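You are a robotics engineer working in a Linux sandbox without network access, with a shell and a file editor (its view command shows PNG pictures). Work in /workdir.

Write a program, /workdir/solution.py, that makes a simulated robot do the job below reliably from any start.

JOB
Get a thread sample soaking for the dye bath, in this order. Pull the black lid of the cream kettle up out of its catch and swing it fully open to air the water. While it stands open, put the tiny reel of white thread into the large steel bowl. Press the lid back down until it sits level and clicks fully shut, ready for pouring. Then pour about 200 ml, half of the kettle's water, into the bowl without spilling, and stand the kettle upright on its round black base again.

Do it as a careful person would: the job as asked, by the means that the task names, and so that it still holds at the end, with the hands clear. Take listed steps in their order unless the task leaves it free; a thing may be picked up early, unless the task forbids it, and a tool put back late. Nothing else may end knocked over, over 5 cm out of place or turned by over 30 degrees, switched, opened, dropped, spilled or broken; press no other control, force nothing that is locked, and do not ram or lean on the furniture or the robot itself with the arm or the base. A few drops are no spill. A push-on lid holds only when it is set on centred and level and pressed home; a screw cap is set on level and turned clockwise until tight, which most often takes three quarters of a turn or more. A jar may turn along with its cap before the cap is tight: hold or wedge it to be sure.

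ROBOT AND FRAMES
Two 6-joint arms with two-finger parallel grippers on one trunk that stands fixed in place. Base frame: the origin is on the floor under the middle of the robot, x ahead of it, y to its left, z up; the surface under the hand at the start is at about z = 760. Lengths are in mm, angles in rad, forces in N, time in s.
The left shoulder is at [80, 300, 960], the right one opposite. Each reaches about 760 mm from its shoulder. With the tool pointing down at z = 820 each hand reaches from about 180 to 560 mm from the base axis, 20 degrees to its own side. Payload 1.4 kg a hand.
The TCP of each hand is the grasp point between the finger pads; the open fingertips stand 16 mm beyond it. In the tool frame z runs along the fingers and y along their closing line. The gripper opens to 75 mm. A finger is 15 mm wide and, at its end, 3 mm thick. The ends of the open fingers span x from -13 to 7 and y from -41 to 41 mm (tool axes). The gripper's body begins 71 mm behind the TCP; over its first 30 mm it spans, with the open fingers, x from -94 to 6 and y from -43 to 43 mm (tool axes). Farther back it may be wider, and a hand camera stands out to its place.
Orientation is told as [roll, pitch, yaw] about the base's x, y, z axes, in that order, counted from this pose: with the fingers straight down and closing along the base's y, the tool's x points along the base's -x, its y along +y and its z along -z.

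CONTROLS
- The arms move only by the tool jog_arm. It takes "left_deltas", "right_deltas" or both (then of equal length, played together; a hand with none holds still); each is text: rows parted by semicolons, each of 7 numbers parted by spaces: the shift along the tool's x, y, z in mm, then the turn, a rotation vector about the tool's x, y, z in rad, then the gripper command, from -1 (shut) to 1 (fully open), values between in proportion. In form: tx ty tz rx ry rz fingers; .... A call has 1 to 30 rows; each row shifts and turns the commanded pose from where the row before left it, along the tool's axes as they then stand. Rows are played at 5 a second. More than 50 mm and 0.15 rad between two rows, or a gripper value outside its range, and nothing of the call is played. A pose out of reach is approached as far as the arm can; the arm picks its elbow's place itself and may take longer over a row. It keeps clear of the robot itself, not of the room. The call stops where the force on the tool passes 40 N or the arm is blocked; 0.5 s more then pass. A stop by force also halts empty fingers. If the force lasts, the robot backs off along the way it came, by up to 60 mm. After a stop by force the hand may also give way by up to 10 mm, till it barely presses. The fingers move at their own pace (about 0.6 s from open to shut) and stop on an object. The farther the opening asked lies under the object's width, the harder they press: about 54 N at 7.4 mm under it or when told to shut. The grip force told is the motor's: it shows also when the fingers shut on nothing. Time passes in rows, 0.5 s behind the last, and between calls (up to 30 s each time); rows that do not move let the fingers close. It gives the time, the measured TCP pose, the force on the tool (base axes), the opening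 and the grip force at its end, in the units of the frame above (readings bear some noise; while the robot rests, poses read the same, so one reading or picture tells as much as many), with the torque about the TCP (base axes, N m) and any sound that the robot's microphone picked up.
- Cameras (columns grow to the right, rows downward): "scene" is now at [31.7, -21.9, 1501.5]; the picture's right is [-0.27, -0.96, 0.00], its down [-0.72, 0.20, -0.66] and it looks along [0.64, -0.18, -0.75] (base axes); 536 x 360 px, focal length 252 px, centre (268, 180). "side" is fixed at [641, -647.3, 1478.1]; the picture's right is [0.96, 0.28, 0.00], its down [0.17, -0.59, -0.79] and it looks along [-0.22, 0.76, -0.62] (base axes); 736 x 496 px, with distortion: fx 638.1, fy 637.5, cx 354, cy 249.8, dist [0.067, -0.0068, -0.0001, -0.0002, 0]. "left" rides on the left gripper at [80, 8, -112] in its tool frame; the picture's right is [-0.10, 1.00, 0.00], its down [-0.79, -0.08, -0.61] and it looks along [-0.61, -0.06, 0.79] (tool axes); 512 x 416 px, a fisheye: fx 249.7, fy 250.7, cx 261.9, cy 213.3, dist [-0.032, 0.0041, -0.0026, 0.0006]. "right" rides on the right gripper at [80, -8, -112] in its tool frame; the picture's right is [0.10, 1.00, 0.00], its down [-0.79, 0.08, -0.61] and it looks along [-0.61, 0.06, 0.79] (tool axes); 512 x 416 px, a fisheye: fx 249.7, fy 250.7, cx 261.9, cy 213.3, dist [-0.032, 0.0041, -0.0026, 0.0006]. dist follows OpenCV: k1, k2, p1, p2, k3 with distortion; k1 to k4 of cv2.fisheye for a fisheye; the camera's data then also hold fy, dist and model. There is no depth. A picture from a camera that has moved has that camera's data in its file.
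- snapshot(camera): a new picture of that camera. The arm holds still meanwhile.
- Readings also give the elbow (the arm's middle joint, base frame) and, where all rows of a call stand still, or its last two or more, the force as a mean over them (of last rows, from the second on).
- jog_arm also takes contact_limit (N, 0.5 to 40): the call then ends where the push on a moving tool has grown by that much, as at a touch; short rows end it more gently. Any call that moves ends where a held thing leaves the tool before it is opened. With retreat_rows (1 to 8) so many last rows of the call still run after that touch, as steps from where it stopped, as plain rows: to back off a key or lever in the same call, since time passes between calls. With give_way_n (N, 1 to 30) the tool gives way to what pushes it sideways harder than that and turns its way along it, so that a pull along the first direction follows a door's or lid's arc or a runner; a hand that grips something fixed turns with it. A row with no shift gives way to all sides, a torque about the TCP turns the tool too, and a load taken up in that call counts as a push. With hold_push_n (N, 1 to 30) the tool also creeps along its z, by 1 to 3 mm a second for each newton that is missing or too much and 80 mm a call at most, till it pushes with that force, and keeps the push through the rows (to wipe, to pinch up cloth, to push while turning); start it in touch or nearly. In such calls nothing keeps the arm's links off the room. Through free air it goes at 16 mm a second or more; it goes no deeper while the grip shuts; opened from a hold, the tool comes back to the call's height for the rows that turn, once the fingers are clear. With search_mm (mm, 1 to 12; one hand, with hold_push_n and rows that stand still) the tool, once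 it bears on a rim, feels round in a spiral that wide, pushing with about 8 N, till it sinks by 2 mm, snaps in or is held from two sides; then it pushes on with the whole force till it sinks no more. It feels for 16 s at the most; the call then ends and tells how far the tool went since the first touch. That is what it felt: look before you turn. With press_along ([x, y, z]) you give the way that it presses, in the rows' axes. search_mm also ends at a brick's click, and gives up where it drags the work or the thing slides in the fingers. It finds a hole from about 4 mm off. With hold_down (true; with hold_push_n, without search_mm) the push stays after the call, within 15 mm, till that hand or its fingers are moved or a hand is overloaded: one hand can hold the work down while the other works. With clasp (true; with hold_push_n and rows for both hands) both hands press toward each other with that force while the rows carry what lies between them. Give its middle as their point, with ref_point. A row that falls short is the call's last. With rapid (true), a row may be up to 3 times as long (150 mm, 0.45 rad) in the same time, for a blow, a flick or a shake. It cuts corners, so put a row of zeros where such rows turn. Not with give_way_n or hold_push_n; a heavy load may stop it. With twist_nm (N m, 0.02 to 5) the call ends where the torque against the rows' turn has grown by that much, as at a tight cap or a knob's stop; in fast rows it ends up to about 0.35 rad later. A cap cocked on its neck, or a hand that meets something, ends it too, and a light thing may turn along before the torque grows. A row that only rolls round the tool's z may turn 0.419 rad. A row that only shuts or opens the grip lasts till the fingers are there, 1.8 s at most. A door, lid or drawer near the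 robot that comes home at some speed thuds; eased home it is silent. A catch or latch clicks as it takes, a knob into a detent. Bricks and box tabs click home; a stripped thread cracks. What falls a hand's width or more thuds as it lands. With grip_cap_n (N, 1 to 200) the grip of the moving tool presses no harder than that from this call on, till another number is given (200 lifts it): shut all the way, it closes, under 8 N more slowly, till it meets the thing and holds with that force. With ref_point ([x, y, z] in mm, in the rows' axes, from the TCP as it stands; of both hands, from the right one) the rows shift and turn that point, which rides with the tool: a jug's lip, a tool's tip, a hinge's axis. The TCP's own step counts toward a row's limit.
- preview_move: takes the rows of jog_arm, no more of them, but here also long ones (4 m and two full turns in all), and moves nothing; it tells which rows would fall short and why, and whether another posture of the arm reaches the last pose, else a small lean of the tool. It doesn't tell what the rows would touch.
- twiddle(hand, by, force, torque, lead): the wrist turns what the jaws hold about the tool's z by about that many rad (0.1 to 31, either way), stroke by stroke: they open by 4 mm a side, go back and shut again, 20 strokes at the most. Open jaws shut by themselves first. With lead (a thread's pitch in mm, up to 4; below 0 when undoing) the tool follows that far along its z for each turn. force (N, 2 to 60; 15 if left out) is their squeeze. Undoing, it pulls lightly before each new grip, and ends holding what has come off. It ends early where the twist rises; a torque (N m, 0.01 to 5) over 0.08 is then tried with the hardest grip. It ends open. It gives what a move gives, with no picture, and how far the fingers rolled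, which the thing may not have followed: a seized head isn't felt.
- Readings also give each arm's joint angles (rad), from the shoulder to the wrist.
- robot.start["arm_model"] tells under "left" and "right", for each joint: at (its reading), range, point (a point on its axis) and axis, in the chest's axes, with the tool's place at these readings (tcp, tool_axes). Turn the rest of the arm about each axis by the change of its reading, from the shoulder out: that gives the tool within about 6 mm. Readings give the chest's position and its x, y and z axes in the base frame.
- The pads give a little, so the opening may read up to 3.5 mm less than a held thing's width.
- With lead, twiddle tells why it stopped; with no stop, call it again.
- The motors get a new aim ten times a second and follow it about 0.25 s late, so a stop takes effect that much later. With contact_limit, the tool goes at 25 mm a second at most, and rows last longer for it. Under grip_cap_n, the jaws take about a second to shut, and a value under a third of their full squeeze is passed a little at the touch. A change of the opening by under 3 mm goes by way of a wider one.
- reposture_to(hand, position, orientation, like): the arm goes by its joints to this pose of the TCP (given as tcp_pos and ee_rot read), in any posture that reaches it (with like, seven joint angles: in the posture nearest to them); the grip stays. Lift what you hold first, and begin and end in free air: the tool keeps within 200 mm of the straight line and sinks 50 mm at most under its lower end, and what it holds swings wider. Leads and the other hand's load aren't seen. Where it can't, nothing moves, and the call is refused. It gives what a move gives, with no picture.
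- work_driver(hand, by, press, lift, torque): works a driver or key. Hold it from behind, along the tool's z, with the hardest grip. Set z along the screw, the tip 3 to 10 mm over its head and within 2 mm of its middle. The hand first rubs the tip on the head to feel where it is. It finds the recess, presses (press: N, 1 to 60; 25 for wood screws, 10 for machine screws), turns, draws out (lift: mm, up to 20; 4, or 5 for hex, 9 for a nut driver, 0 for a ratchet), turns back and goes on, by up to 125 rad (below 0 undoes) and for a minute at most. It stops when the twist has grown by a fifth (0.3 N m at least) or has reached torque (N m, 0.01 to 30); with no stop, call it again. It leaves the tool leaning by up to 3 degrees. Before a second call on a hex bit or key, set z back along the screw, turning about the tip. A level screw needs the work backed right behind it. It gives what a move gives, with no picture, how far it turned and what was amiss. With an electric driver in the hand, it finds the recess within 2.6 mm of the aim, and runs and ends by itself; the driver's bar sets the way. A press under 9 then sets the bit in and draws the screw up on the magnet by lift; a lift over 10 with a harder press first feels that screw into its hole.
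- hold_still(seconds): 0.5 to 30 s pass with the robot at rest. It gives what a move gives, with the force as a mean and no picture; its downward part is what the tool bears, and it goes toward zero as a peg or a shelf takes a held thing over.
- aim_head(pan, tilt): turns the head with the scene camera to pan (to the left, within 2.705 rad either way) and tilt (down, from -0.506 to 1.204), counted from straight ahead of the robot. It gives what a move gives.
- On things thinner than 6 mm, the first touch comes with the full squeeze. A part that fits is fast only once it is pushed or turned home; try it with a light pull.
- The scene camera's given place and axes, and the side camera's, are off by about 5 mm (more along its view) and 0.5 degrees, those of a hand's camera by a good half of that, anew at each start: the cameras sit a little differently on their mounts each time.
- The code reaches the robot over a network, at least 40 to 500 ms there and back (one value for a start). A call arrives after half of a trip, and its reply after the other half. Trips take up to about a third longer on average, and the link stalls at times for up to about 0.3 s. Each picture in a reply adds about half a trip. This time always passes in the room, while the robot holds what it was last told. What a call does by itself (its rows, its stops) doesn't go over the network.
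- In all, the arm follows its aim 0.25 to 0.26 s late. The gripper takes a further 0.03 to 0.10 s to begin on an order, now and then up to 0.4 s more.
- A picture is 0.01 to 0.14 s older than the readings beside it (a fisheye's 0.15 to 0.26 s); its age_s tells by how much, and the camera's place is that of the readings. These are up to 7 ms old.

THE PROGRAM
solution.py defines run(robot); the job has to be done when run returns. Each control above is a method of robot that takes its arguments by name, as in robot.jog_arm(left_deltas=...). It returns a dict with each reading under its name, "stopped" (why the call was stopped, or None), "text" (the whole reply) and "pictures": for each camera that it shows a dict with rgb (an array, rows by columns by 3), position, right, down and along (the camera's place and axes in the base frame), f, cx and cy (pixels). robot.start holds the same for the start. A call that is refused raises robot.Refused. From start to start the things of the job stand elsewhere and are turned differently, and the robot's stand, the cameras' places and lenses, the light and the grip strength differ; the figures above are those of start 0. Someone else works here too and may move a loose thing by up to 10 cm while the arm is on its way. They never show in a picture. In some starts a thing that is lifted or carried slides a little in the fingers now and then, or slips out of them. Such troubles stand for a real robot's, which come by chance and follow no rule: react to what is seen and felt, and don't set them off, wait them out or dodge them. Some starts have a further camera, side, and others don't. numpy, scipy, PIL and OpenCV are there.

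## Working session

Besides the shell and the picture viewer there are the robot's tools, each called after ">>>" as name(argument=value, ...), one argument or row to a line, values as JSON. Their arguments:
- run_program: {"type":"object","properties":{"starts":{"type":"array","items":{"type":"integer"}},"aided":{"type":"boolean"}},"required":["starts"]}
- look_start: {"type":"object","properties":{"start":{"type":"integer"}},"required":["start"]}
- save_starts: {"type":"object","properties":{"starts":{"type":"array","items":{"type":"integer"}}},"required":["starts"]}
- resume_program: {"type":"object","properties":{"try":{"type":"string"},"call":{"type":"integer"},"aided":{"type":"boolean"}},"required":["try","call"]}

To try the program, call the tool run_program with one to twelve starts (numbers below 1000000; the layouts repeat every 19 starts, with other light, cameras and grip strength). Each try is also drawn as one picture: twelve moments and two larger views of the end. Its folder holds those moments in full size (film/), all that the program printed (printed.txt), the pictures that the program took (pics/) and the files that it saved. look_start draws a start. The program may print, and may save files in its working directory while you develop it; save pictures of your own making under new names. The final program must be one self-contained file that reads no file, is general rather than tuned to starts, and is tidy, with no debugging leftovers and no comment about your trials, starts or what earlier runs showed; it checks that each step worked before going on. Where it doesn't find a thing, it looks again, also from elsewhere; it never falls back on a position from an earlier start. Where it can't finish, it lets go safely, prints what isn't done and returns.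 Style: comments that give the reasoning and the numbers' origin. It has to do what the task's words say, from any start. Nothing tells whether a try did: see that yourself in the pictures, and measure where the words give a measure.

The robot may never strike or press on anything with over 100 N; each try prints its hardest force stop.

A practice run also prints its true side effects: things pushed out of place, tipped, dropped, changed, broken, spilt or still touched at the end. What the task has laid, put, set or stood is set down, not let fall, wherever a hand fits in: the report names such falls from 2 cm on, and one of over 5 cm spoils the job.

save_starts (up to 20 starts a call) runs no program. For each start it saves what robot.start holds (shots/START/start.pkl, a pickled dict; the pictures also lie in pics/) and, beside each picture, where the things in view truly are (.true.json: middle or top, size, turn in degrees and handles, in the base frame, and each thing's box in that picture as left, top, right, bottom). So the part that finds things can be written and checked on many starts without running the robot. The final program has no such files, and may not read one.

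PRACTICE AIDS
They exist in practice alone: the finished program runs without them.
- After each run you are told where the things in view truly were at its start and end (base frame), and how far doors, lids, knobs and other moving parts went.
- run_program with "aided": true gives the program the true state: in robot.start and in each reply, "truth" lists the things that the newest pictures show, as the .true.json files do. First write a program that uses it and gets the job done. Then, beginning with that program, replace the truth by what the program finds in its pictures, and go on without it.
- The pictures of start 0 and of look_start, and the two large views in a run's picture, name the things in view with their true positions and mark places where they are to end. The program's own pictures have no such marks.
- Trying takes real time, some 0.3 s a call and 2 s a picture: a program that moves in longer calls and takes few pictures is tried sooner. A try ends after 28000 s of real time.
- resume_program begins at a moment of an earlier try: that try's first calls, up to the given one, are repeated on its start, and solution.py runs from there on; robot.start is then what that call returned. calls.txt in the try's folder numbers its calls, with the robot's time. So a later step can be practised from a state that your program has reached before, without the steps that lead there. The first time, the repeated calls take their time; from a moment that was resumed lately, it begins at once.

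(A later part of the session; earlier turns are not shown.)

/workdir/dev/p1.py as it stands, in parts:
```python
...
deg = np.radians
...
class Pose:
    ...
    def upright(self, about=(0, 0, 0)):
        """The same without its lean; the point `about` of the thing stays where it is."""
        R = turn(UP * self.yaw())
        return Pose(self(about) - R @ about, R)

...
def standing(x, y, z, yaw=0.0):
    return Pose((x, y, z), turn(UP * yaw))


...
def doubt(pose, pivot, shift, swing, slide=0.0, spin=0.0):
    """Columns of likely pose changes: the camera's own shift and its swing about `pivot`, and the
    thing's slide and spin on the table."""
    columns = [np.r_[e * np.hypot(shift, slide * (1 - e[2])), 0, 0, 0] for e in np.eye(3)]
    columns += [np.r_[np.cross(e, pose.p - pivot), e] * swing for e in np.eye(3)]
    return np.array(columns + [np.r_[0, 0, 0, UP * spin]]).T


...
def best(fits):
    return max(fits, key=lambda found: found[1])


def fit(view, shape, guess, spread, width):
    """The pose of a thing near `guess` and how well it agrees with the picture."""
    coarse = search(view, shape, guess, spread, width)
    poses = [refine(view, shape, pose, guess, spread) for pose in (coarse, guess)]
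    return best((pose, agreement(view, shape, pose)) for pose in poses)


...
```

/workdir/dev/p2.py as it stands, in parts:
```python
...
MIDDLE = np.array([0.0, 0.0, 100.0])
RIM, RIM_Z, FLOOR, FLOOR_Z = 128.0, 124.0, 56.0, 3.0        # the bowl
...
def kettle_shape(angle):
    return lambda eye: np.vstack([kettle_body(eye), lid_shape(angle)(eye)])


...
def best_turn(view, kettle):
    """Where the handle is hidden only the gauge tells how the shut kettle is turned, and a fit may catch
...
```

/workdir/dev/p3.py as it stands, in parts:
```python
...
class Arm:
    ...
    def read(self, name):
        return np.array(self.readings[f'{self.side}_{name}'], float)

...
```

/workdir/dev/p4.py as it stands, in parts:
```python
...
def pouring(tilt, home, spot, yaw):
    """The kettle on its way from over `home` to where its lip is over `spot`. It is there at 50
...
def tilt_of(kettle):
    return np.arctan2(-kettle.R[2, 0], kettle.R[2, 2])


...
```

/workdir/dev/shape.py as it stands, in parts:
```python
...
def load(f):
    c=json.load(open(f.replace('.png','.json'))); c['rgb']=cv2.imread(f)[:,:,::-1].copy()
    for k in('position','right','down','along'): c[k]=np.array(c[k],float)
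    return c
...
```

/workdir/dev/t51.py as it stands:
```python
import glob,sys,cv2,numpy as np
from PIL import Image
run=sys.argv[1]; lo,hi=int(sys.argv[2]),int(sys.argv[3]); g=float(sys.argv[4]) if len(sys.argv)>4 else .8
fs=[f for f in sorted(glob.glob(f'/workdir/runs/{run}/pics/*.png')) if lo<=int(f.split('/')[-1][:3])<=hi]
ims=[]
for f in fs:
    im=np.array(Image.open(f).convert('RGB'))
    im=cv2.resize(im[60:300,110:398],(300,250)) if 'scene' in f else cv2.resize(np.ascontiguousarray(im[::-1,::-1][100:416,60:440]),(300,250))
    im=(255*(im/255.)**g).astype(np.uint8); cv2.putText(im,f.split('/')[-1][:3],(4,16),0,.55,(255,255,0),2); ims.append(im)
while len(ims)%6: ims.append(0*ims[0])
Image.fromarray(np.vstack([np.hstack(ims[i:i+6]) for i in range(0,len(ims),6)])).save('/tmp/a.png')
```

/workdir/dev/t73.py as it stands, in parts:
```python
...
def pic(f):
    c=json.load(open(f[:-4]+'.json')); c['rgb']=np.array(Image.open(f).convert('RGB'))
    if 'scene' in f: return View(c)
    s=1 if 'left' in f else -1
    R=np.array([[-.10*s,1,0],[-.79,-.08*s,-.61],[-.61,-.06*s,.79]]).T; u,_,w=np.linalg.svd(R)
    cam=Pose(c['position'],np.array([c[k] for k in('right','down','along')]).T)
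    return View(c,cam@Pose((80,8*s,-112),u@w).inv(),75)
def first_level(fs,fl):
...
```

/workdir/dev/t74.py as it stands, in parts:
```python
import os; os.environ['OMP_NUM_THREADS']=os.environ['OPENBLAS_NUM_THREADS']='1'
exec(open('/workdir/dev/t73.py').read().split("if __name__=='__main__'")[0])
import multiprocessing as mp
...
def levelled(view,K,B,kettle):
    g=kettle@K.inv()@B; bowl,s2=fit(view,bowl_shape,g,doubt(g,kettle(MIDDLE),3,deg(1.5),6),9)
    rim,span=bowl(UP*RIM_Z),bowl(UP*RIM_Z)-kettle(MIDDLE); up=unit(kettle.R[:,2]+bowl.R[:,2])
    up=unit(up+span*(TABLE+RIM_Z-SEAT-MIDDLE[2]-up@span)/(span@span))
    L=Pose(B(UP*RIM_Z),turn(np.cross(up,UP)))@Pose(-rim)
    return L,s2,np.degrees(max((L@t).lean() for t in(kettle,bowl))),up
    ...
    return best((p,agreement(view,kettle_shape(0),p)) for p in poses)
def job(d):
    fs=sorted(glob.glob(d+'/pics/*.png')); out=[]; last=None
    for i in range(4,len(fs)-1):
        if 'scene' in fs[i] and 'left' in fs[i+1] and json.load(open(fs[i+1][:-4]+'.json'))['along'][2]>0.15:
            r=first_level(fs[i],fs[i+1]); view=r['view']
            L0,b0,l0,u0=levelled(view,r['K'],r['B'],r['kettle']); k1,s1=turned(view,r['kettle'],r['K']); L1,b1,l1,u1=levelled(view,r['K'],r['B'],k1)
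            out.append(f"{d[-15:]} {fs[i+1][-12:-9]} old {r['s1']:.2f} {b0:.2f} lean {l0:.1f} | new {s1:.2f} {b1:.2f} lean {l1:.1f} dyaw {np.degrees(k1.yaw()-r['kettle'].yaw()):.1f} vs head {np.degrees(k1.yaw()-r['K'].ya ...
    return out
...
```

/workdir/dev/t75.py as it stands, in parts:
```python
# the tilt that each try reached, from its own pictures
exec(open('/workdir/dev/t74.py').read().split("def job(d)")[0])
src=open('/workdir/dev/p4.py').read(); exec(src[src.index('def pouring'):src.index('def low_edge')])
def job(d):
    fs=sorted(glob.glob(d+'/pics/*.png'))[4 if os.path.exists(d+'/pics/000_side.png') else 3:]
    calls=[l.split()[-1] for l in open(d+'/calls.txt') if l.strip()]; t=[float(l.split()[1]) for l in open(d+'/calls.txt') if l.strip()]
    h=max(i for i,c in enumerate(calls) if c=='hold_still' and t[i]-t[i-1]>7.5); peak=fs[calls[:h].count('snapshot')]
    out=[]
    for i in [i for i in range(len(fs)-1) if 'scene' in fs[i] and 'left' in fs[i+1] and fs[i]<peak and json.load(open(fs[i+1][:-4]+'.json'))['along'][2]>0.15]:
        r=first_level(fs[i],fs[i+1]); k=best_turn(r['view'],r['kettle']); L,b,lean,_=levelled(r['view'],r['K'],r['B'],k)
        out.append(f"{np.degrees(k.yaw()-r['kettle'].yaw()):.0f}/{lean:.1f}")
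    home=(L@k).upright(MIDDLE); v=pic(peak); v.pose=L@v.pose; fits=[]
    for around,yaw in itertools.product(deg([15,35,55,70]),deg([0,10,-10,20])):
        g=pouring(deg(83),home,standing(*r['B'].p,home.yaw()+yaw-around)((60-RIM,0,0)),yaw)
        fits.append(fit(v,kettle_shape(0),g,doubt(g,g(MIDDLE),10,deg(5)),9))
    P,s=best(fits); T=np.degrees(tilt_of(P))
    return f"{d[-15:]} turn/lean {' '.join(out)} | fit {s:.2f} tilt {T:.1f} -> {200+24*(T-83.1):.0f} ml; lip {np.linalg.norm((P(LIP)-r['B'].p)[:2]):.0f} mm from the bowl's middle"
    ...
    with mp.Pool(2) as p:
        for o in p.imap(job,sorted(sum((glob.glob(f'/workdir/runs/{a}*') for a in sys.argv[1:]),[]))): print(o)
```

```bash
cd /workdir; python3 - <<'E'
import glob
ab={'jog_arm':'j','snapshot':'s','reposture_to':'R','aim_head':'H','hold_still':'W','preview_move':'p'}
for d in sorted(glob.glob('runs/082_*'))+sorted(glob.glob('runs/081_*'))[:3]:
    L=[l.split() for l in open(d+'/calls.txt') if l.strip()]
    s=''.join(ab.get(l[3],'?'+l[3]) for l in L)
    print(d[-15:],len(L),'snap',s.count('s'),'pics',len(glob.glob(d+'/pics/*.png')), 'extra', [l for l in L if len(l)>4][:3]); print('   ',s)
E
ls runs/082_start172621/pics | grep png | tr '\n' ' '; cat runs/082_start172621/printed.txt; sed -n 95,142p runs/082_start172621/calls.txt | tr '\n' ';'
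```

```text
082_start172621 222 snap 78 pics 82 extra []
    jjjjHsjsjjsjjsjsjjjjsjjjjjsjjHsHsjspjjsjjsjjjjjjjsjjsjjjjjjjjjsjjHsjsjjsjsjjsjjjjjjjjjjsjjHsjsjjsjjsjjjjjsRsRsRsRsRsRsRsRsRsRsRsRsRsRsRsRsRsRsRsRsRsRsRsRsRsRsRsRsRsRsRsRsjjjjHsjsjjsjjsjjjjsRsRsRsRsWsRsRsRsRsRsRsRsRsRsjjjsj
082_start296472 226 snap 81 pics 85 extra []
    jjjjHsjsjsjjsjjsjjjjjjjsjjjjsjjHsHsjspjjsjjsjjjjjsjsjjjjjjjjsjjHsjjsjjsjjsjsjjjjjjjjjsjjHsjjsjsjsjjjjjsRsRsRsRsRsRsRsRsRsRsRsRsRsRsRsRsRsRsRsRsRsRsRsRsRsRsRsRsRsRsRsRsRsjjjjHsjsjjjsjjsjjjjsRsRsRsRsWsRsRsRsRsRsRsRsRsRsRsRsjjjsj
082_start359462 182 snap 61 pics 65 extra []
    jjjjHsjjsjsjsjsjjjjjjjsjjjjjsjjHsHsjspjjjsjjsjjjjjjjjjsjjjsjjjjjjjjsjjHsjsjsjjsjsjjjjjjjjjsjjHsjjsjjsjjsjjjjsRsRsRsRsRsRsRsRsRsRsRsRsRsRsRsRsRsWsRsRsRsRsRsRsRsRsRsRsRsRsRsRsRsRsjjjsj
082_start430045 241 snap 85 pics 89 extra []
    jjjjHsjsjsjjsjjsjjjjjjjsjjjjjsjjHsHsjspjjjsjjsjjHsHsjspjjjsjjsjjjjjjsjjsjjjjjjjjsjjHsjsjjsjjsjsjjjjjjjjjsjjHsjsjjsjsjjjjsRsRsRsRsRsRsRsRsRsRsRsRsRsRsRsRsRsRsRsRsRsRsRsRsRsRsRsRsRsRsRsRsRsjjjjHsjjsjjsjsjjjjsRsRsRsRsWsRsRsRsRsRsRsRsRsRsRsjjjsj
082_start490585 279 snap 101 pics 105 extra []
    jjjjHsjsjsjjsjsjjjjsjjjjsjHsHsjspjjsjsjjjjjjsjjsjjjjjjjjjjsjjHsjsjsjsjsjjjjjjjjjjjjjsjHsjjsjsjjsjjjjsRsRsRsRsRsRsRsRsRsRsRsRsRsRsRsRsRsRsRsRsRsRsRsRsRsRsRsRsRsRsRsRsRsjjjjHsjsjjsjjsjjjjsRsRsRsWsWsRsWsRsRsRsRsRsRsRsRRRRRRsWsjjjjHsjsjjsjsjjjjjjjsRsRsRsRsWsRsRsRsRsRsRsRsRsRsRsjjjsj
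082_start691502 269 snap 96 pics 99 extra []
    jjjjHsjsjsjjsjjsjjjsjjjjjsjjHsHsjspjjsjsjjjjjjsjjjsjjjjjjjjsjjHsjsjjsjjsjsjjjjjjjjjsjjHsjjsjjsjsjjjjjjsRsRsRsRsRsRsRsRsRsRsRsRsRsRsRsRsRsRsRsRsRsRsRsRsRsRsRsRsRsRsRsRsjjjjHsjjsjjsjsjjjjjsRsRsWsWsRsRsRsRsRsRsRsRsRRRRRRsjjjjHsjsjjsjsjjjjsRsRsRsRsWsRsRsRsRsRsRsRsRsRsjjjsj
082_start754842 223 snap 80 pics 84 extra []
    jjjjHsjsjsjsjsjjjjsjjjjjsjjHsHsjspjjsjsjjjjjjjsjsjjjjjjjjsjjHsjsjjsjjsjsjjjjjjjjjjsjjHsjjsjjsjjsjjjjjjsRsRsRsRsRsRsRsRsRsRsRsRsRsRsRsRsRsRsRsRsRsRsRsRsRsRsRsRsRsRsRsRsRsjjjjHsjsjsjjsjjjjjsRsRsRsRsWsRsRsRsRsRsRsRsRsRsRsjjjsj
082_start836530 216 snap 79 pics 83 extra []
    jjjjHsjsjsjjsjsjjjjsjjjjjsjHsHsjspjjsjsjjjjjjsjjsjjjjjjjjsjjHsjsjsjsjsjjjjjjjjjjsjHsjjsjjsjjsjjjjsRsRsRsRsRsRsRsRsRsRsRsRsRsRsRsRsRsRsRsRsRsRsRsRsRsRsRsRsRsRsRsRsjjjjHsjsjjsjjsjjjjsRsRsRsRsWsRsRsRsRsRsRsRsRsRsRsjjjsj
082_start851227 225 snap 80 pics 84 extra []
    jjjjHsjsjsjjsjjsjjjsjjjjjjsjjHsHsjspjjjsjsjjjjjjjjsjjsjjjjjjjjsjjHsjsjjsjjsjsjjjjjjjjjsjjHsjsjjsjsjjjjjsRsRsRsRsRsRsRsRsRsRsRsRsRsRsRsRsRsRsRsRsRsRsRsRsRsRsRsRsRsRsRsRsjjjjHsjjjsjjsjsjjjjsRsRsRsRsWsRsRsRsRsRsRsRsRsRsRsRsjjjsj
082_start872503 274 snap 100 pics 104 extra []
    jjjjHsjsjsjjsjsjjjjsjjjjjsjjHsHsjspjjsjsjjjjjjsjsjjjjjjjjjjsjjHsjsjjsjjsjsjjjjjjjjjsjjHsjjsjsjjsjjjjjsRsRsRsRsRsRsRsRsRsRsRsRsRsRsRsRsRsRsRsRsRsRsRsRsRsRsRsRsRsRsRsRsRsjjjjHsjsjjjsjsjjjjsRsRsRsWsWsRsRsRsRsRsRsRsRsRRRRRRsWsjjjjHsjsjsjsjjjjsRsRsRsRsWsRsRsRsRsRsRsRsRsRsRsjjjsj
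082_start945098 313 snap 121 pics 125 extra []
    jjjjHsjsjsjjsjsjjjjjjjsjjjjjsjjHsHsjspjjsjjsjjjjjjsjsjjjjjjjjsjjHsjsjjsjjsjsjjjjjjjjjjjjjsjjHsjjsjjsjjsjjjjjsRsRsRsRsRsRsRsRsRsRsRsRsRsRsRsRsRsRsRsRsRsRsRsRsRsRsRsRsRsRsRsRsRsRsRsRsRsRsRsRsRsRsRsRsRsRsRsRsRsRsRsRsRsjjjjHsjjsjsjjsjjjjjjsRsRsRsRsWsRsRsRsRsRsRsRsRsRsRsRsRsRsRsRsRsRsRsRsRsRsRsRsRsRsRsRsRsRsRsRsjjjsj
082_start955532 222 snap 79 pics 83 extra []
    jjjjHsjsjsjjsjjsjjjjsjjjjjjsjjHsHsjspjjsjjsjjjjjjjjsjsjjjjjjjjjsjjHsjjsjjsjjsjsjjjjjjjjjjsjjHsjjsjjsjsjjjjsRsRsRsRsRsRsRsRsRsRsRsRsRsRsRsRsRsRsRsRsRsRsRsRsRsRsRsRsRsRsRsRsRsjjjjHsjsjsjsjjjsRsRsRsRsWsRsRsRsRsRsRsRsRsRsjjjsj
081_start199815 178 snap 61 pics 65 extra []
    jjjjHsjsjsjjsjjsjjjsjjjjjsjjHsHsjsppjjjsjjsjjjjjjjjjsjjsjjjjjjjsjjHsjsjjsjjsjsjjjjjjjjjsjjHsjjsjjsjsjjjjsRsRsRsRsRsRsRsRsRsRsRsRsRsRsRsRsRsWsRsRsRsRsRsRsRsRsRsRsRsRsRsRsRsRsjjjsj
081_start368476 200 snap 66 pics 70 extra []
    jjjjHsjsjsjjsjjjsjjjjsjjjjjsjjHsHsjspjjjsjsjjjjjjjjjHsHsjspjjsjjsjjjjjjsjsjjjjjjjsjjHsjjsjjsjjsjsjjjjjjjjjjsjjHsjjsjjsjjsjjjjjsRsRsRsRsRsRsRsRsRsRsRsRsRsRsRsRsRsWsRsRsRsRsRsRsRsRsRsRsRsRsRsRsRsRsjjjsj
081_start385132 177 snap 61 pics 65 extra []
    jjjjHsjsjsjjsjjsjjjjjjsjjjjjsjjHsHsjspjjjsjsjjjjjjsjsjjjjjjjjjjsjjHsjsjjsjjsjsjjjjjjjjjsjjHsjsjjsjsjjjjsRsRsRsRsRsRsRsRsRsRsRsRsRsRsRsRsRsWsRsRsRsRsRsRsRsRsRsRsRsRsRsRsRsRsjjjsj
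000_left.png 000_right.png 000_scene.png 000_side.png 007_scene.png 010_right.png 013_right.png 017_right.png 019_right.png 025_right.png 033_right.png 038_scene.png 040_scene.png 042_left.png 047_left.png 050_left.png 060_left.png 063_left.png 075_left.png 080_scene.png 083_right.png 086_right.png 088_right.png 092_right.png 105_right.png 110_scene.png 112_left.png 116_right.png 119_right.png 126_left.png 128_left.png 130_left.png 132_left.png 134_left.png 136_left.png 139_left.png 141_left.png 143_left.png 145_left.png 147_left.png 149_left.png 152_left.png 154_left.png 156_left.png 158_left.png 160_left.png 162_left.png 166_left.png 168_left.png 170_left.png 172_left.png 174_left.png 176_left.png 178_left.png 181_left.png 183_left.png 185_left.png 187_left.png 189_left.png 191_left.png 193_left.png 195_left.png 202_scene.png 204_left.png 207_right.png 211_right.png 216_left.png 218_left.png 220_left.png 222_left.png 224_left.png 227_left.png 229_left.png 231_left.png 233_left.png 235_left.png 237_left.png 239_left.png 241_left.png 243_left.png 245_left.png 250_left.png pour and stand the kettle back: the controller broke the call off; the robot may have moved
done
95 140.7 s jog_arm;96 141.5 s jog_arm;97 141.6 s snapshot;98 143.1 s jog_arm;99 143.9 s jog_arm;100 143.9 s snapshot;101 146.4 s jog_arm;102 147.2 s jog_arm;103 148.0 s jog_arm;104 149.2 s jog_arm;105 149.9 s jog_arm;106 150.0 s snapshot;107 151.2 s reposture_to;108 151.3 s snapshot;109 152.5 s reposture_to;110 152.5 s snapshot;111 153.8 s reposture_to;112 153.9 s snapshot;113 155.1 s reposture_to;114 155.2 s snapshot;115 156.6 s reposture_to;116 156.7 s snapshot;117 158.1 s reposture_to;118 158.2 s snapshot;119 159.6 s reposture_to;120 159.6 s snapshot;121 161.0 s reposture_to;122 161.1 s snapshot;123 162.4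 s reposture_to;124 162.5 s snapshot;125 163.8 s reposture_to;126 163.9 s snapshot;127 165.3 s reposture_to;128 165.4 s snapshot;129 166.7 s reposture_to;130 166.8 s snapshot;131 168.0 s reposture_to;132 168.1 s snapshot;133 169.3 s reposture_to;134 169.3 s snapshot;135 170.6 s reposture_to;136 170.7 s snapshot;137 172.0 s reposture_to;138 172.1 s snapshot;139 173.4 s reposture_to;140 173.5 s snapshot;141 181.2 s reposture_to;142 181.3 s snapshot;
```

```bash
cd /workdir; a=$(grep -n "^class Arm" solution.py | cut -d: -f1); sed -n "$((a-25)),985p" solution.py
```

```text
        farther = np.r_[30 * unit(guess.p - view.pose.p), 0, 0, 0]
        spread = np.c_[doubt(guess, view.pivot, 9, deg(1.5), 6, 0.25), farther]
        pose, score = fit(view, reel_shape, guess, spread, 5)
        fits.append((pose, max(score, agreement(view, glaring, refine(view, glaring, pose, guess, spread)))))
    return best(fits)


def floor_taken(bowl, view):
    """Whether something lies in the bowl. Its bare floor is smooth, with no streak more than 8 grey
    levels darker than what is round it; the reel's outline and shadow give 14 to 30."""
    steps = np.arange(-80, 81.0)
    places = np.stack(np.meshgrid(steps, steps, [FLOOR_Z]), -1)[:, :, 0]
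    uv = view.project(bowl(places))
    grey = sample(view.rgb.mean(2), uv)
    streaks = cv2.GaussianBlur(grey, (0, 0), 4) - cv2.GaussianBlur(grey, (0, 0), 1.5)
    inside = (np.hypot(places[..., 0], places[..., 1]) < FLOOR - 9) & over_rim(places, bowl.inv()(view.pose.p), 22)
    return np.percentile(streaks * inside * sample(view.free, uv), 99.5) > 11


# ------------------------------------------------------------------ the arms

JOINTS = [0, 1, 3, 4, 5, 6]                             # the readings' third entry is no joint
STIFFNESS = np.array([80.0, 80, 80, 10, 10, 10])       # N m/rad, from the sag under a known load


class Arm:
    """One arm. Its joints are soft, so the command has to lead the wanted pose (`goal`): by the sag
    that a known load gives, and by `lead`, which is learnt from where the readings say it got to."""

    def __init__(self, robot, side, readings):
        self.robot, self.side, self.readings = robot, side, readings
        self.command = self.goal = self.pose()
        self.lead = np.zeros(6)
        self.opening, self.heard = 75.0, ''
        self.weight, self.balance = 0.0, np.zeros(3)    # the load (N) and its middle in the tool frame

    def read(self, name):
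        return np.array(self.readings[f'{self.side}_{name}'], float)

    def pose(self):
        R = Rotation.from_euler('xyz', self.read('ee_rot')).as_matrix()
        return Pose(self.read('tcp_pos'), R @ TOOL_DOWN)

    def look(self, correction=Pose()):
        picture = self.robot.snapshot(camera=self.side)['pictures'][self.side]
        return View(picture, self.pose(), float(self.read('opening')), correction)

    def chain(self, angles):
        """The tool's pose at these joint angles, and how it shifts and turns with each joint."""
        model = self.robot.start['arm_model'][self.side]
        link, axes = Pose(self.readings['chest position']), []
        for j in JOINTS:
            point, axis = np.array(model['point'][j], float), unit(model['axis'][j])
            axes.append((link(point), link.R @ axis))
            link = link @ Pose(point, turn(axis * (angles[j] - model['at'][j]))) @ Pose(-point)
        tool = link @ Pose(model['tcp'], np.array(model['tool_axes']).T)
        return tool, np.array([np.r_[np.cross(axis, tool.p - point), axis] for point, axis in axes]).T

    def posture(self, pose, bend=0.1):
        """Joint angles inside their ranges for a pose (damped least squares), and the miss."""
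        low, high = np.array(self.robot.start['arm_model'][self.side]['range'])[JOINTS].T
        low[2] += bend
        angles, scale = self.read('joint angles'), np.repeat([1, 200], 3)
        for _ in range(40):
            tool, J = self.chain(angles)
            error, J = pose.minus(tool) * scale, J * scale[:, None]
            if np.linalg.norm(error) < 1:
                break
            change = np.linalg.solve(J.T @ J + 25 * np.eye(6), J.T @ error)
            change /= max(1, np.abs(change).max() / 0.3)
            angles[JOINTS] = np.clip(angles[JOINTS] + change, low + 0.08, high - 0.08)
        return angles, np.linalg.norm(error)

    def reaches(self, pose, bend=0.45):
        """With this much bend left in the elbow, which is worth 2 cm of reach for corrections."""
        return self.posture(pose, bend)[1] < 1

    def braced(self, goal):
        """The command that holds the load at `goal`: each joint is bent against its share of it."""
        if not self.weight:
            return goal
        angles, lift = self.posture(goal)[0], self.weight * UP
        tool, J = self.chain(angles)
        angles[JOINTS] += J.T @ np.r_[lift, np.cross(tool.R @ self.balance, lift)] / 1000 / STIFFNESS
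        return goal.moved(self.chain(angles)[0].minus(tool))

    def take_in(self, reply):
        """Keep the readings of a reply. After a call that ended early the robot commands the pose that it has."""
        self.readings.update(reply)
        self.heard += reply['text']
        if reply['stopped'] or 'out of reach' in reply['text']:
            miss = self.error()
            self.command = self.goal = self.pose()
            self.lead = np.zeros(6)
            if reply['stopped']:
                raise Failed(reply['stopped'])
            if np.linalg.norm(miss[:3]) > 10 or np.linalg.norm(miss[3:]) > deg(8):
                raise FellShort('a pose is out of reach')

    def deltas(self, path):
        """The rows that lead from each of these poses to the next, as the argument of a call."""
        rows = [np.r_[(a.inv() @ b).minus(Pose()), self.opening / 37.5 - 1] for a, b in zip(path, path[1:])]
        return {self.side + '_deltas': ';'.join(' '.join(f'{v:.5f}' for v in row) for row in rows)}

    def meets_body(self, *way):
        """Whether the robot would stop the arm on this way, to keep it off its own trunk."""
        return 'body' in self.robot.preview_move(**self.deltas([self.command, *way]))['text']

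    def move(self, *way, opening=None, step=30.0, swing=0.1):
        """Go through these poses, `step` mm and `swing` rad a row at most."""
        self.opening = self.opening if opening is None else opening
        path = [self.command]
        for goal in way or [self.goal]:
            start, change = path[-1], goal.moved(self.lead).minus(path[-1])
            n = int(max(np.linalg.norm(change[:3]) / step, np.linalg.norm(change[3:]) / swing)) + 1
            path += [start.moved(change * (i + 1) / n) for i in range(n)]
            self.goal = goal
        self.command = path[-1]
        for first in range(0, len(path) - 1, 30):
            self.take_in(self.robot.jog_arm(**self.deltas(path[first:first + 31])))

    def travel(self, goal):
        """Go by the joints, in the posture that the arm has. This is the way to carry the kettle: under
        it the hand hangs 10 cm and more below its command, which jog_arm takes for a blocked arm."""
        command = self.braced(goal).moved(self.lead)
        angles, miss = self.posture(command)
        if miss > 15:
            raise FellShort('a pose is out of reach')
        euler = Rotation.from_matrix(command.R @ TOOL_DOWN).as_euler('xyz')
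        self.take_in(self.robot.reposture_to(hand=self.side, position=command.p.tolist(),
                                             orientation=euler.tolist(), like=angles.tolist()))
        self.command, self.goal = command, goal

    def fly(self, *way, opening=None):
        """Through free air: straight as far as the joints allow, and by the joints from there."""
        try:
            self.move(*way, opening=opening, step=35, swing=0.12)
        except FellShort:
            self.travel(way[-1])

    def error(self):
        return self.goal.minus(self.pose())

    def learn(self, part):
        """Friction and sag need up to 20 mm and 3 degrees; what is missing beyond that is an obstacle."""
        limit = np.repeat([25, deg(5)], 3)
        self.lead = np.clip(self.lead + part * self.error(), -limit, limit)

    def wait(self, seconds):
        self.take_in(self.robot.hold_still(seconds=seconds))

    def settle(self, mm=1.5, tries=4):
        """In free air: work off what friction and sag leave of the way to the goal."""
        for _ in range(tries):
            error = self.error()
            if np.linalg.norm(error[:3]) < mm and np.linalg.norm(error[3:]) < deg(mm):
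                break
            self.learn(0.8)
            self.move()

    def grip(self, thinnest, thickest):
        """Shut the fingers on something of this width; the hand stays where that pulls it."""
        self.move(opening=0)
        self.goal = self.pose()
        if not thinnest <= self.read('opening') <= thickest:
            raise Failed(f"the fingers shut to {self.read('opening'):.0f} mm, which is not the right thing")

    def holds(self):
        return self.opening == 0 and self.read('opening') > 12


# ------------------------------------------------------------------ where a hand can go

CAMERA = [[(x, y, z) for x, z in ((71, -119), (102, -123), (89, -105), (85, -136)) for y in (-4, 21)],
          [(x, y, z) for x in (-10, 80) for y in (0, 12) for z in (-116, -128)]]        # the left one and its stalk
HAND = np.vstack([fill(np.array(solid, float)) for solid in hand_solids(56) + CAMERA])


def clearance(tool, bowl, kettle):
    """The gap (below 0: the overlap) between the left hand, outside the bowl, and the bowl, the kettle,
    its own shoulder or the table."""
    points = tool(HAND)
    r, z = np.hypot(*(points - bowl.p)[:, :2].T), points[:, 2] - TABLE
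    wall = np.interp(z, WALL[:, 1], WALL[:, 0]) + np.where(z > RIM_Z - 15, 8, 3)
    beyond = np.array([r - wall, z - RIM_Z])
    to_bowl = np.hypot(*np.maximum(beyond, 0)) + np.minimum(beyond.max(0), 0)
    x, y, _ = kettle.inv()(points).T
    to_kettle = np.hypot(x, y) - np.interp(x, (0, 60), (120, 90))       # the switch stands out, behind
    to_shoulder = np.hypot(*(points - (60, 300, 0))[:, :2].T) - 50
    return min(to_bowl.min(), to_kettle.min(), to_shoulder.min(), z[HAND[:, 2] < -30].min())


def heading(arm, point):
    """The way in which an arm stretches out to a point."""
    way = point - (60, 300 if arm.side == 'left' else -300, 0)
    return np.arctan2(way[1], way[0])


def overhead(start, end):
    """The way from one pose to another, high enough to pass over the bowl's rim."""
    return [pose.shifted(UP * max(0, 970 - pose.p[2])) for pose in (start, end)] + [end]


def at_knob(kettle, lid, back):
    """The knob is gripped from the robot's side, about along the hinge, so that the wrist need only roll;
    the slight slant keeps its bend in range once it has rolled. The fingers' middle lies 2.5 mm off the TCP."""
    return kettle @ lid_pose(lid) @ Pose(KNOB, pointing(deg(25 + back / 20), deg(-97))) @ Pose((2.5, 0, -back))


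def pouring(tilt, home, spot, yaw):
    """The kettle on its way from over `home` to where its lip is over `spot`. It is there at 50
    degrees, well before water runs, and so high that its flank passes 25 mm over the bowl's rim."""
    part = min(tilt / deg(50), 1)
    height = np.interp(tilt, deg([0, 20, 30, 45, 60, 75, 90]), [146, 140, 128, 94, 60, 36, 25])
    lip = np.r_[(home(LIP) + part * (spot - home(LIP)))[:2], TABLE + RIM_Z + height]
    R = turn(UP * (home.yaw() + part * yaw)) @ turn((0, tilt, 0))
    return Pose(lip - R @ LIP, R)


def tilt_of(kettle):
    return np.arctan2(-kettle.R[2, 0], kettle.R[2, 2])


def low_edge(R):
    """The lowest point of the foot of a kettle that leans like this, in the kettle's frame."""
    return -kettle_radius(20) * unit(R[2] * (1, 1, 0))


def on_edge(R):
    """A leaning kettle, with the low edge of its foot where that would be if it stood upright."""
    return Pose((Pose(R=R).upright().R - R) @ low_edge(R), R)


# ------------------------------------------------------------------ the job

FULL, HALF = 12.6, 10.6                     # the kettle's weight with 400 and 200 ml, from the arm's sag
BALANCE = np.array([-16.0, 0.0, 65.0])      # the middle of that weight, likewise
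GRASP = Pose(HANDLE, pointing(deg(15), deg(-90)))       # any flatter, and the camera would meet the table

# Tilted, 400 ml come to the lip at about 76 degrees. At 82.5 half is gone (it stands 18 mm high in the
# bowl), and each further degree gives 24 ml. The watching camera reads such tilts 0.6 degrees too high.
FIRST_DROP, HALF_POURED = deg(76), deg(83.1)


class Job:
    def __init__(self, robot):
        self.robot = robot
        readings = dict(robot.start)
        self.left, self.right = Arm(robot, 'left', readings), Arm(robot, 'right', readings)
        self.kettle = self.bowl = None              # where they stand
        self.lid = 0.0                              # how far it is open
        self.sides = deg([35, 0, -35])              # from where to look for the reel, in turn
        self.reel_hold = self.reel_taken = None     # the held reel in the tool frame; where the hand took it
        self.post = self.level = None               # the watching hand's pose; the correction of its camera
        self.home = None                            # the kettle's pose on its base
        self.hold = self.free_lead = None           # the kettle in the tool frame; the arm's lead without it
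        self.tilted = None                          # the kettle's pose for each tilt
        self.steepest = 0.0
        self.aloft = self.slipped = self.poured = False

    def hop(self, arm, tool, opening=None):
        arm.fly(*overhead(arm.goal, tool), opening=opening)

    def park(self, arm):
        """Out to the side, where the arm hides nothing from the head."""
        aside = Pose((340, 450 if arm.side == 'left' else -450, 1030), pointing(deg(80), 0))
        if np.linalg.norm(arm.goal.p - aside.p) > 1:
            self.hop(arm, aside)

    def views(self):
        """Pictures of the table: from the head, turned three ways, and then from the left hand."""
        for pan, tilt in ((0.05, 0.9), (-0.3, 0.75), (0.35, 0.75)):
            self.robot.aim_head(pan=pan, tilt=tilt)
            yield View(self.robot.snapshot(camera='scene')['pictures']['scene'])
        self.left.fly(Pose((320, 150, 1080), pointing(deg(65), deg(-20))))
        view = self.left.look()
        self.park(self.left)
        yield view

    def survey(self):
        """Find the kettle and the bowl afresh, since they may have been moved; gives the picture."""
        for view in self.views():
            (kettle, one), (bowl, other) = locate_kettle(view), best(candidates(view, bowl_shape, TABLE))
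            if min(one, other) > SURE_ANYWHERE:
                if kettle.lean() > deg(15):
                    raise Failed('the kettle does not stand upright')
                self.kettle = standing(*kettle(MIDDLE)[:2], SEAT, kettle.yaw())
                self.bowl = standing(*bowl(UP * RIM_Z)[:2], TABLE)
                return view
        raise Failed('the kettle or the bowl is not to be seen')

    def look_from(self, arm, tool, shape, thing, first=False, width=9, enough=SURE):
        """Look at a thing from near by. The hand lies up to 2 cm and 6 degrees from its readings, rarely
        twice that, so the thing is placed anew in the readings' own terms, each time from nearer."""
        arm.fly(tool)
        arm.settle(4, 2)
        view = arm.look()
        for shift, swing in ((11, 4), (20, 7)) if first else ((5, 2),):
            found, score = fit(view, shape, thing, doubt(thing, view.pivot, shift, deg(swing), 5, 0.1), width)
            if score > enough:
                return found, view
        raise Failed('the thing is not where it was')

    # ---- the lid

    def see_lid(self, kettle):
        """Measure how far the lid stands open, from half way along its swing, where both of its ends
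        are in view; gives the kettle as it is seen from there."""
        self.right.opening = 50
        kettle, view = self.look_from(self.right, at_knob(kettle, LID_OPEN / 2, 140), kettle_body, kettle, True)
        self.lid, score = locate_lid(view, kettle)
        if score < 0.35:
            raise Failed('the lid is not to be seen')
        return kettle

    def take_knob(self, kettle):
        arm = self.right
        for back in (120, 55, 20):
            tool = at_knob(kettle, self.lid, back)
            kettle, _ = self.look_from(arm, tool, kettle_shape(self.lid), kettle, back > 100)
        arm.move(at_knob(kettle, self.lid, 4), step=12)      # any deeper, and the fingertips would meet the lid
        arm.settle()
        arm.grip(17, 26)                            # the knob is 22 mm wide
        return kettle

    def swing_lid(self, kettle, end):
        hold = (kettle @ lid_pose(self.lid)).inv() @ self.right.goal
        self.right.move(*[kettle @ lid_pose(angle) @ hold for angle in np.linspace(self.lid, end, 25)[1:]])
        self.lid = np.clip(end, 0, LID_OPEN)

    def trailing(self, kettle):
        """By how much the gripped lid lags behind the hand's goal: mostly a degree, but the wrist and the pads
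        give by up to 6. Little of the body is in view, so it is found with its lid and then fitted alone."""
        view = self.right.look()
        spread = doubt(kettle, view.pivot, 11, deg(4), 5, 0.1)
        seen, _ = fit(view, kettle_shape(self.lid), kettle, spread, 9)
        angle, score = locate_lid(view, refine(view, kettle_body, seen, kettle, spread))
        lag = self.lid - angle
        return lag if score > 0.35 and deg(-3) < lag < deg(8) else deg(1)

    def leave_knob(self, kettle):
        self.right.move(opening=50)
        self.right.move(self.right.goal.back(100), step=15)
        self.see_lid(kettle)

    def open_lid(self):
        """The lid stays up only beyond 77 degrees. But swung on past its stop it tips the kettle, which
        shakes it shut again as it rocks back. So the last of the swing is measured."""
        self.survey()
        kettle = self.see_lid(self.kettle)
        if self.lid < LID_OPEN - deg(3):
            kettle = self.take_knob(kettle)
            self.swing_lid(kettle, LID_OPEN - deg(8))
            self.swing_lid(kettle, LID_OPEN + self.trailing(kettle))
            self.leave_knob(kettle)
        if self.lid < LID_OPEN - deg(3):
            raise Failed('the lid is not fully open')

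    def shut_lid(self):
        self.survey()
        arm, kettle = self.right, self.take_knob(self.see_lid(self.kettle))
        if self.lid < deg(15):                      # a lid that is down already is lifted, to hear it catch
            self.swing_lid(kettle, deg(25))
        arm.heard = ''
        self.swing_lid(kettle, deg(-1))
        for _ in range(12):                         # the arm is soft: each step presses about 1 N harder
            arm.move(arm.goal.shifted(-5 * UP))
            if 'click' in arm.heard:
                break
        arm.move(arm.pose())
        self.leave_knob(kettle)
        if 'click' not in arm.heard or self.lid > deg(4):
            raise Failed('the lid has not clicked shut')

    # ---- the reel

    def find_reel(self):
        """A white spot is the reel if it is still there, and has the reel's shape, when the left camera
        looks from near by: glare and things on the floor shift with the eye. Seen steeply the glare is
        as white as the reel, so the camera looks at a slant, and each time from another side."""
        arm = self.left
        for view in self.views():
            self.sides = np.roll(self.sides, -1)
            for place in white_spots(view, self.bowl, self.kettle, (340, 200), 310):
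                posts = [(Pose(place, pointing(deg(55), way)).back(back), way) for back in (170, 230, 290)
                         for way in heading(arm, place) + np.r_[self.sides, deg([-65, 65])]]
                posts = [(post, way) for post, way in posts
                         if post.p[0] < 430 and clearance(post, self.bowl, self.kettle) > 20 and arm.reaches(post)]
                for post, way in posts[:1]:
                    self.hop(arm, post, 75)
                    near = arm.look()
                    spots = white_spots(near, self.bowl, self.kettle, place, 55)
                    reel, score = best(locate_reel(near, spot) for spot in spots)
                    if score > SURE_ANYWHERE:
                        return reel, way
            self.park(arm)
        raise Failed('the reel is not to be seen')

    def reel_grasp(self, reel, ahead):
        """A way down to the reel, near the way `ahead`, that keeps the hand off the bowl and the kettle.
        Close by the bowl only a flat hand fits under the rim. A lying reel is gripped across or along its
        hole, and so high that the fingertips clear the table."""
        arm, axis = self.left, reel.R[:, 2]
        upright = abs(axis[2]) > 0.7
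        first = 0 if upright else np.arctan2(axis[1], axis[0]) - ahead
        swings = (first + deg(np.arange(0, 360, 15 if upright else 90)) + np.pi) % (2 * np.pi) - np.pi
        choices = []
        for pitch in (80, 65, 50, 42, 35):
            for swing in swings:
                tool = Pose(reel.p + UP * (10 if upright else 5), pointing(deg(pitch), ahead + swing))
                gap = min(clearance(tool.back(back), self.bowl, self.kettle) for back in (0, 40, 80, 130))
                awkward = abs(pitch - 65) / 10 + 3 * abs(swing) + 8 * abs(tool.R[:, 1] @ axis)
                choices.append((min(gap, 25) - awkward, tool))      # 25 mm cover the error of the readings
        for _, tool in sorted(choices, key=lambda choice: -choice[0]):
            way = overhead(arm.goal, tool.back(140)) + [tool.back(55), tool]
            if arm.reaches(tool) and arm.reaches(tool.back(140)) and not arm.meets_body(*way):
                return tool
        raise Failed('the reel is out of reach')

    def carries_reel(self):
        return self.reel_hold is not None and self.left.holds()

    def take_reel(self, reel, ahead):
        arm, tool = self.left, self.reel_grasp(reel, ahead)
        offset, self.reel_hold = tool.p - reel.p, None
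        self.hop(arm, tool.back(140), 50 + 22 * abs(tool.R[:, 1] @ reel.R[:, 2]))
        for back in (140, 55):
            before, post = reel, Pose(reel.p + offset, tool.R).back(back)
            reel, _ = self.look_from(arm, post, reel_shape, reel, width=5)
        if np.linalg.norm(reel.p - before.p) > 18:      # a nearer look corrects the last one by 10 mm at most
            raise Failed('the reel is being moved')
        arm.move(Pose(reel.p + offset, tool.R), step=12)
        arm.settle()
        arm.grip(20, 46)                            # 25 mm over the thread, 43 mm long
        self.reel_hold, self.reel_taken = arm.goal.inv() @ reel, arm.goal
        room = min(clearance(arm.goal.shifted(UP * mm), self.bowl, self.kettle) for mm in (30, 60, 90, 120))
        arm.move(arm.goal.shifted(UP * 80) if room > 25 else arm.goal.back(80), step=10)    # the bowl's rim overhangs

    def into_bowl(self, bowl):
        """The tool's pose that sets the held reel on the bowl's floor, and the way up from there. The
        gripper only fits that deep when it is rolled so that its body and its camera lie across the
        arm, and the reel goes a little beyond and beside the floor's middle. At the very end of the arm's
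        reach the hand comes in flat, and the rim stops it a finger's width short of the floor."""
        arm, hold = self.left, self.reel_hold
```

View /workdir/runs/082_start172621/film.png

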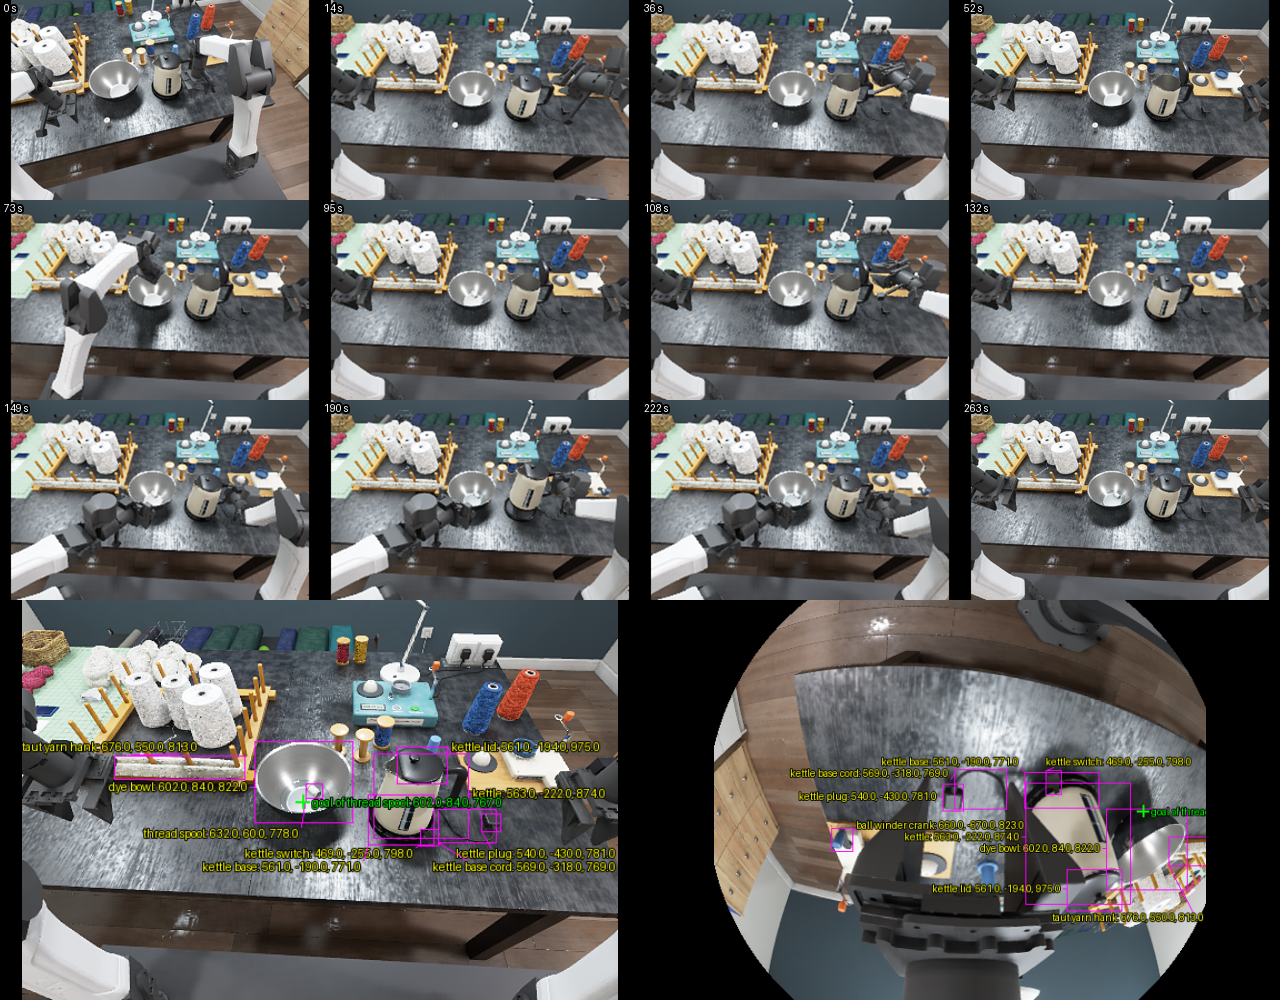

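```bash
cd /workdir/dev; cat > t76.py <<'E'
# the tilt that each try reached and how long it was held, from its own pictures; every long wait is listed
exec(open('/workdir/dev/t74.py').read().split("def job(d)")[0])
src=open('/workdir/dev/p4.py').read(); exec(src[src.index('def pouring'):src.index('def low_edge')])
def job(d):
    fs=sorted(glob.glob(d+'/pics/*.png'))[4 if os.path.exists(d+'/pics/000_side.png') else 3:]
    calls=[l.split()[-1] for l in open(d+'/calls.txt') if l.strip()]; t=[float(l.split()[1]) for l in open(d+'/calls.txt') if l.strip()]
    R=[i for i,c in enumerate(calls) if c=='reposture_to']
    waits=[(a,t[b]-t[a]) for a,b in zip(R,R[1:]) if t[b]-t[a]>4 and 'jog_arm' not in calls[a:b] and calls[a+1]=='snapshot']
    i=[i for i in range(len(fs)-1) if 'scene' in fs[i] and 'left' in fs[i+1] and json.load(open(fs[i+1][:-4]+'.json'))['along'][2]>0.15][0]
    r=first_level(fs[i],fs[i+1]); k=best_turn(r['view'],r['kettle']); L,b,lean,_=levelled(r['view'],r['K'],r['B'],k)
    home=(L@k).upright(MIDDLE); out=[]
    for a,dt in waits:
        peak=fs[calls[:a].count('snapshot')]
        v=pic(peak); v.pose=L@v.pose; fits=[]
        for tilt,around,yaw in list(itertools.product([83],deg([15,35,55,70]),deg([0,10,-10])))+[(12,deg(15),0),(12,deg(55),0)]:
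            g=pouring(deg(tilt),home,standing(*r['B'].p,home.yaw()+yaw-around)((60-RIM,0,0)),yaw)
            fits.append(fit(v,kettle_shape(0),g,doubt(g,g(MIDDLE),10,deg(5)),9))
            if fits[-1][1]>0.7: break
        P,s=best(fits); T=np.degrees(tilt_of(P))
        out.append(f"[{os.path.basename(peak)[:3]} {dt:.1f}s fit {s:.2f} tilt {T:.1f}"+(f" -> {200+24*(T-83.1):.0f} ml]" if T>75 and s>.45 else ']'))
    return d[-15:]+' '+' '.join(out)
if __name__=='__main__':
    with mp.Pool(2) as p:
        for o in p.imap(job,sorted(sum((glob.glob(f'/workdir/runs/{a}*') for a in sys.argv[1:]),[]))): print(o)
E
time python3 t76.py 082; python3 t51.py 082_start172621 156 231
```

```text
082_start172621 [162 7.8s fit 0.69 tilt 83.0 -> 198 ml] [224 10.3s fit 0.85 tilt 11.7]
082_start296472 [164 9.4s fit 0.68 tilt 83.3 -> 205 ml] [230 11.9s fit 0.73 tilt 12.2]
082_start359462 [156 4.8s fit 0.64 tilt 71.9] [167 5.1s fit 0.63 tilt 80.7 -> 143 ml] [171 12.3s fit 0.65 tilt 83.6 -> 212 ml]
082_start430045 [181 8.6s fit 0.71 tilt 83.0 -> 198 ml] [245 11.0s fit 0.87 tilt 12.0]
082_start490585 [160 8.4s fit 0.75 tilt 83.7 -> 214 ml] [223 6.5s fit 0.83 tilt 10.7] [287 11.1s fit 0.82 tilt 11.8]
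082_start691502 [162 8.0s fit 0.75 tilt 83.3 -> 206 ml] [222 6.2s fit 0.37 tilt 4.5] [279 11.1s fit 0.87 tilt 11.9]
082_start754842 [163 8.5s fit 0.69 tilt 83.0 -> 197 ml] [228 11.0s fit 0.83 tilt 12.5]
082_start836530 [155 7.9s fit 0.69 tilt 83.1 -> 201 ml] [217 10.6s fit 0.82 tilt 12.5]
082_start851227 [164 8.5s fit 0.71 tilt 83.4 -> 208 ml] [227 11.1s fit 0.84 tilt 12.8]
082_start872503 [162 7.8s fit 0.73 tilt 83.2 -> 203 ml] [224 6.6s fit 0.81 tilt 6.7] [282 11.1s fit 0.84 tilt 11.6]
082_start945098 [166 8.3s fit 0.70 tilt 82.9 -> 196 ml] [274 10.1s fit 0.78 tilt 12.0]
082_start955532 [166 8.0s fit 0.69 tilt 83.1 -> 199 ml] [225 10.4s fit 0.79 tilt 12.1]
real	1m22.434s
user	2m19.034s
sys	0m10.301s
```

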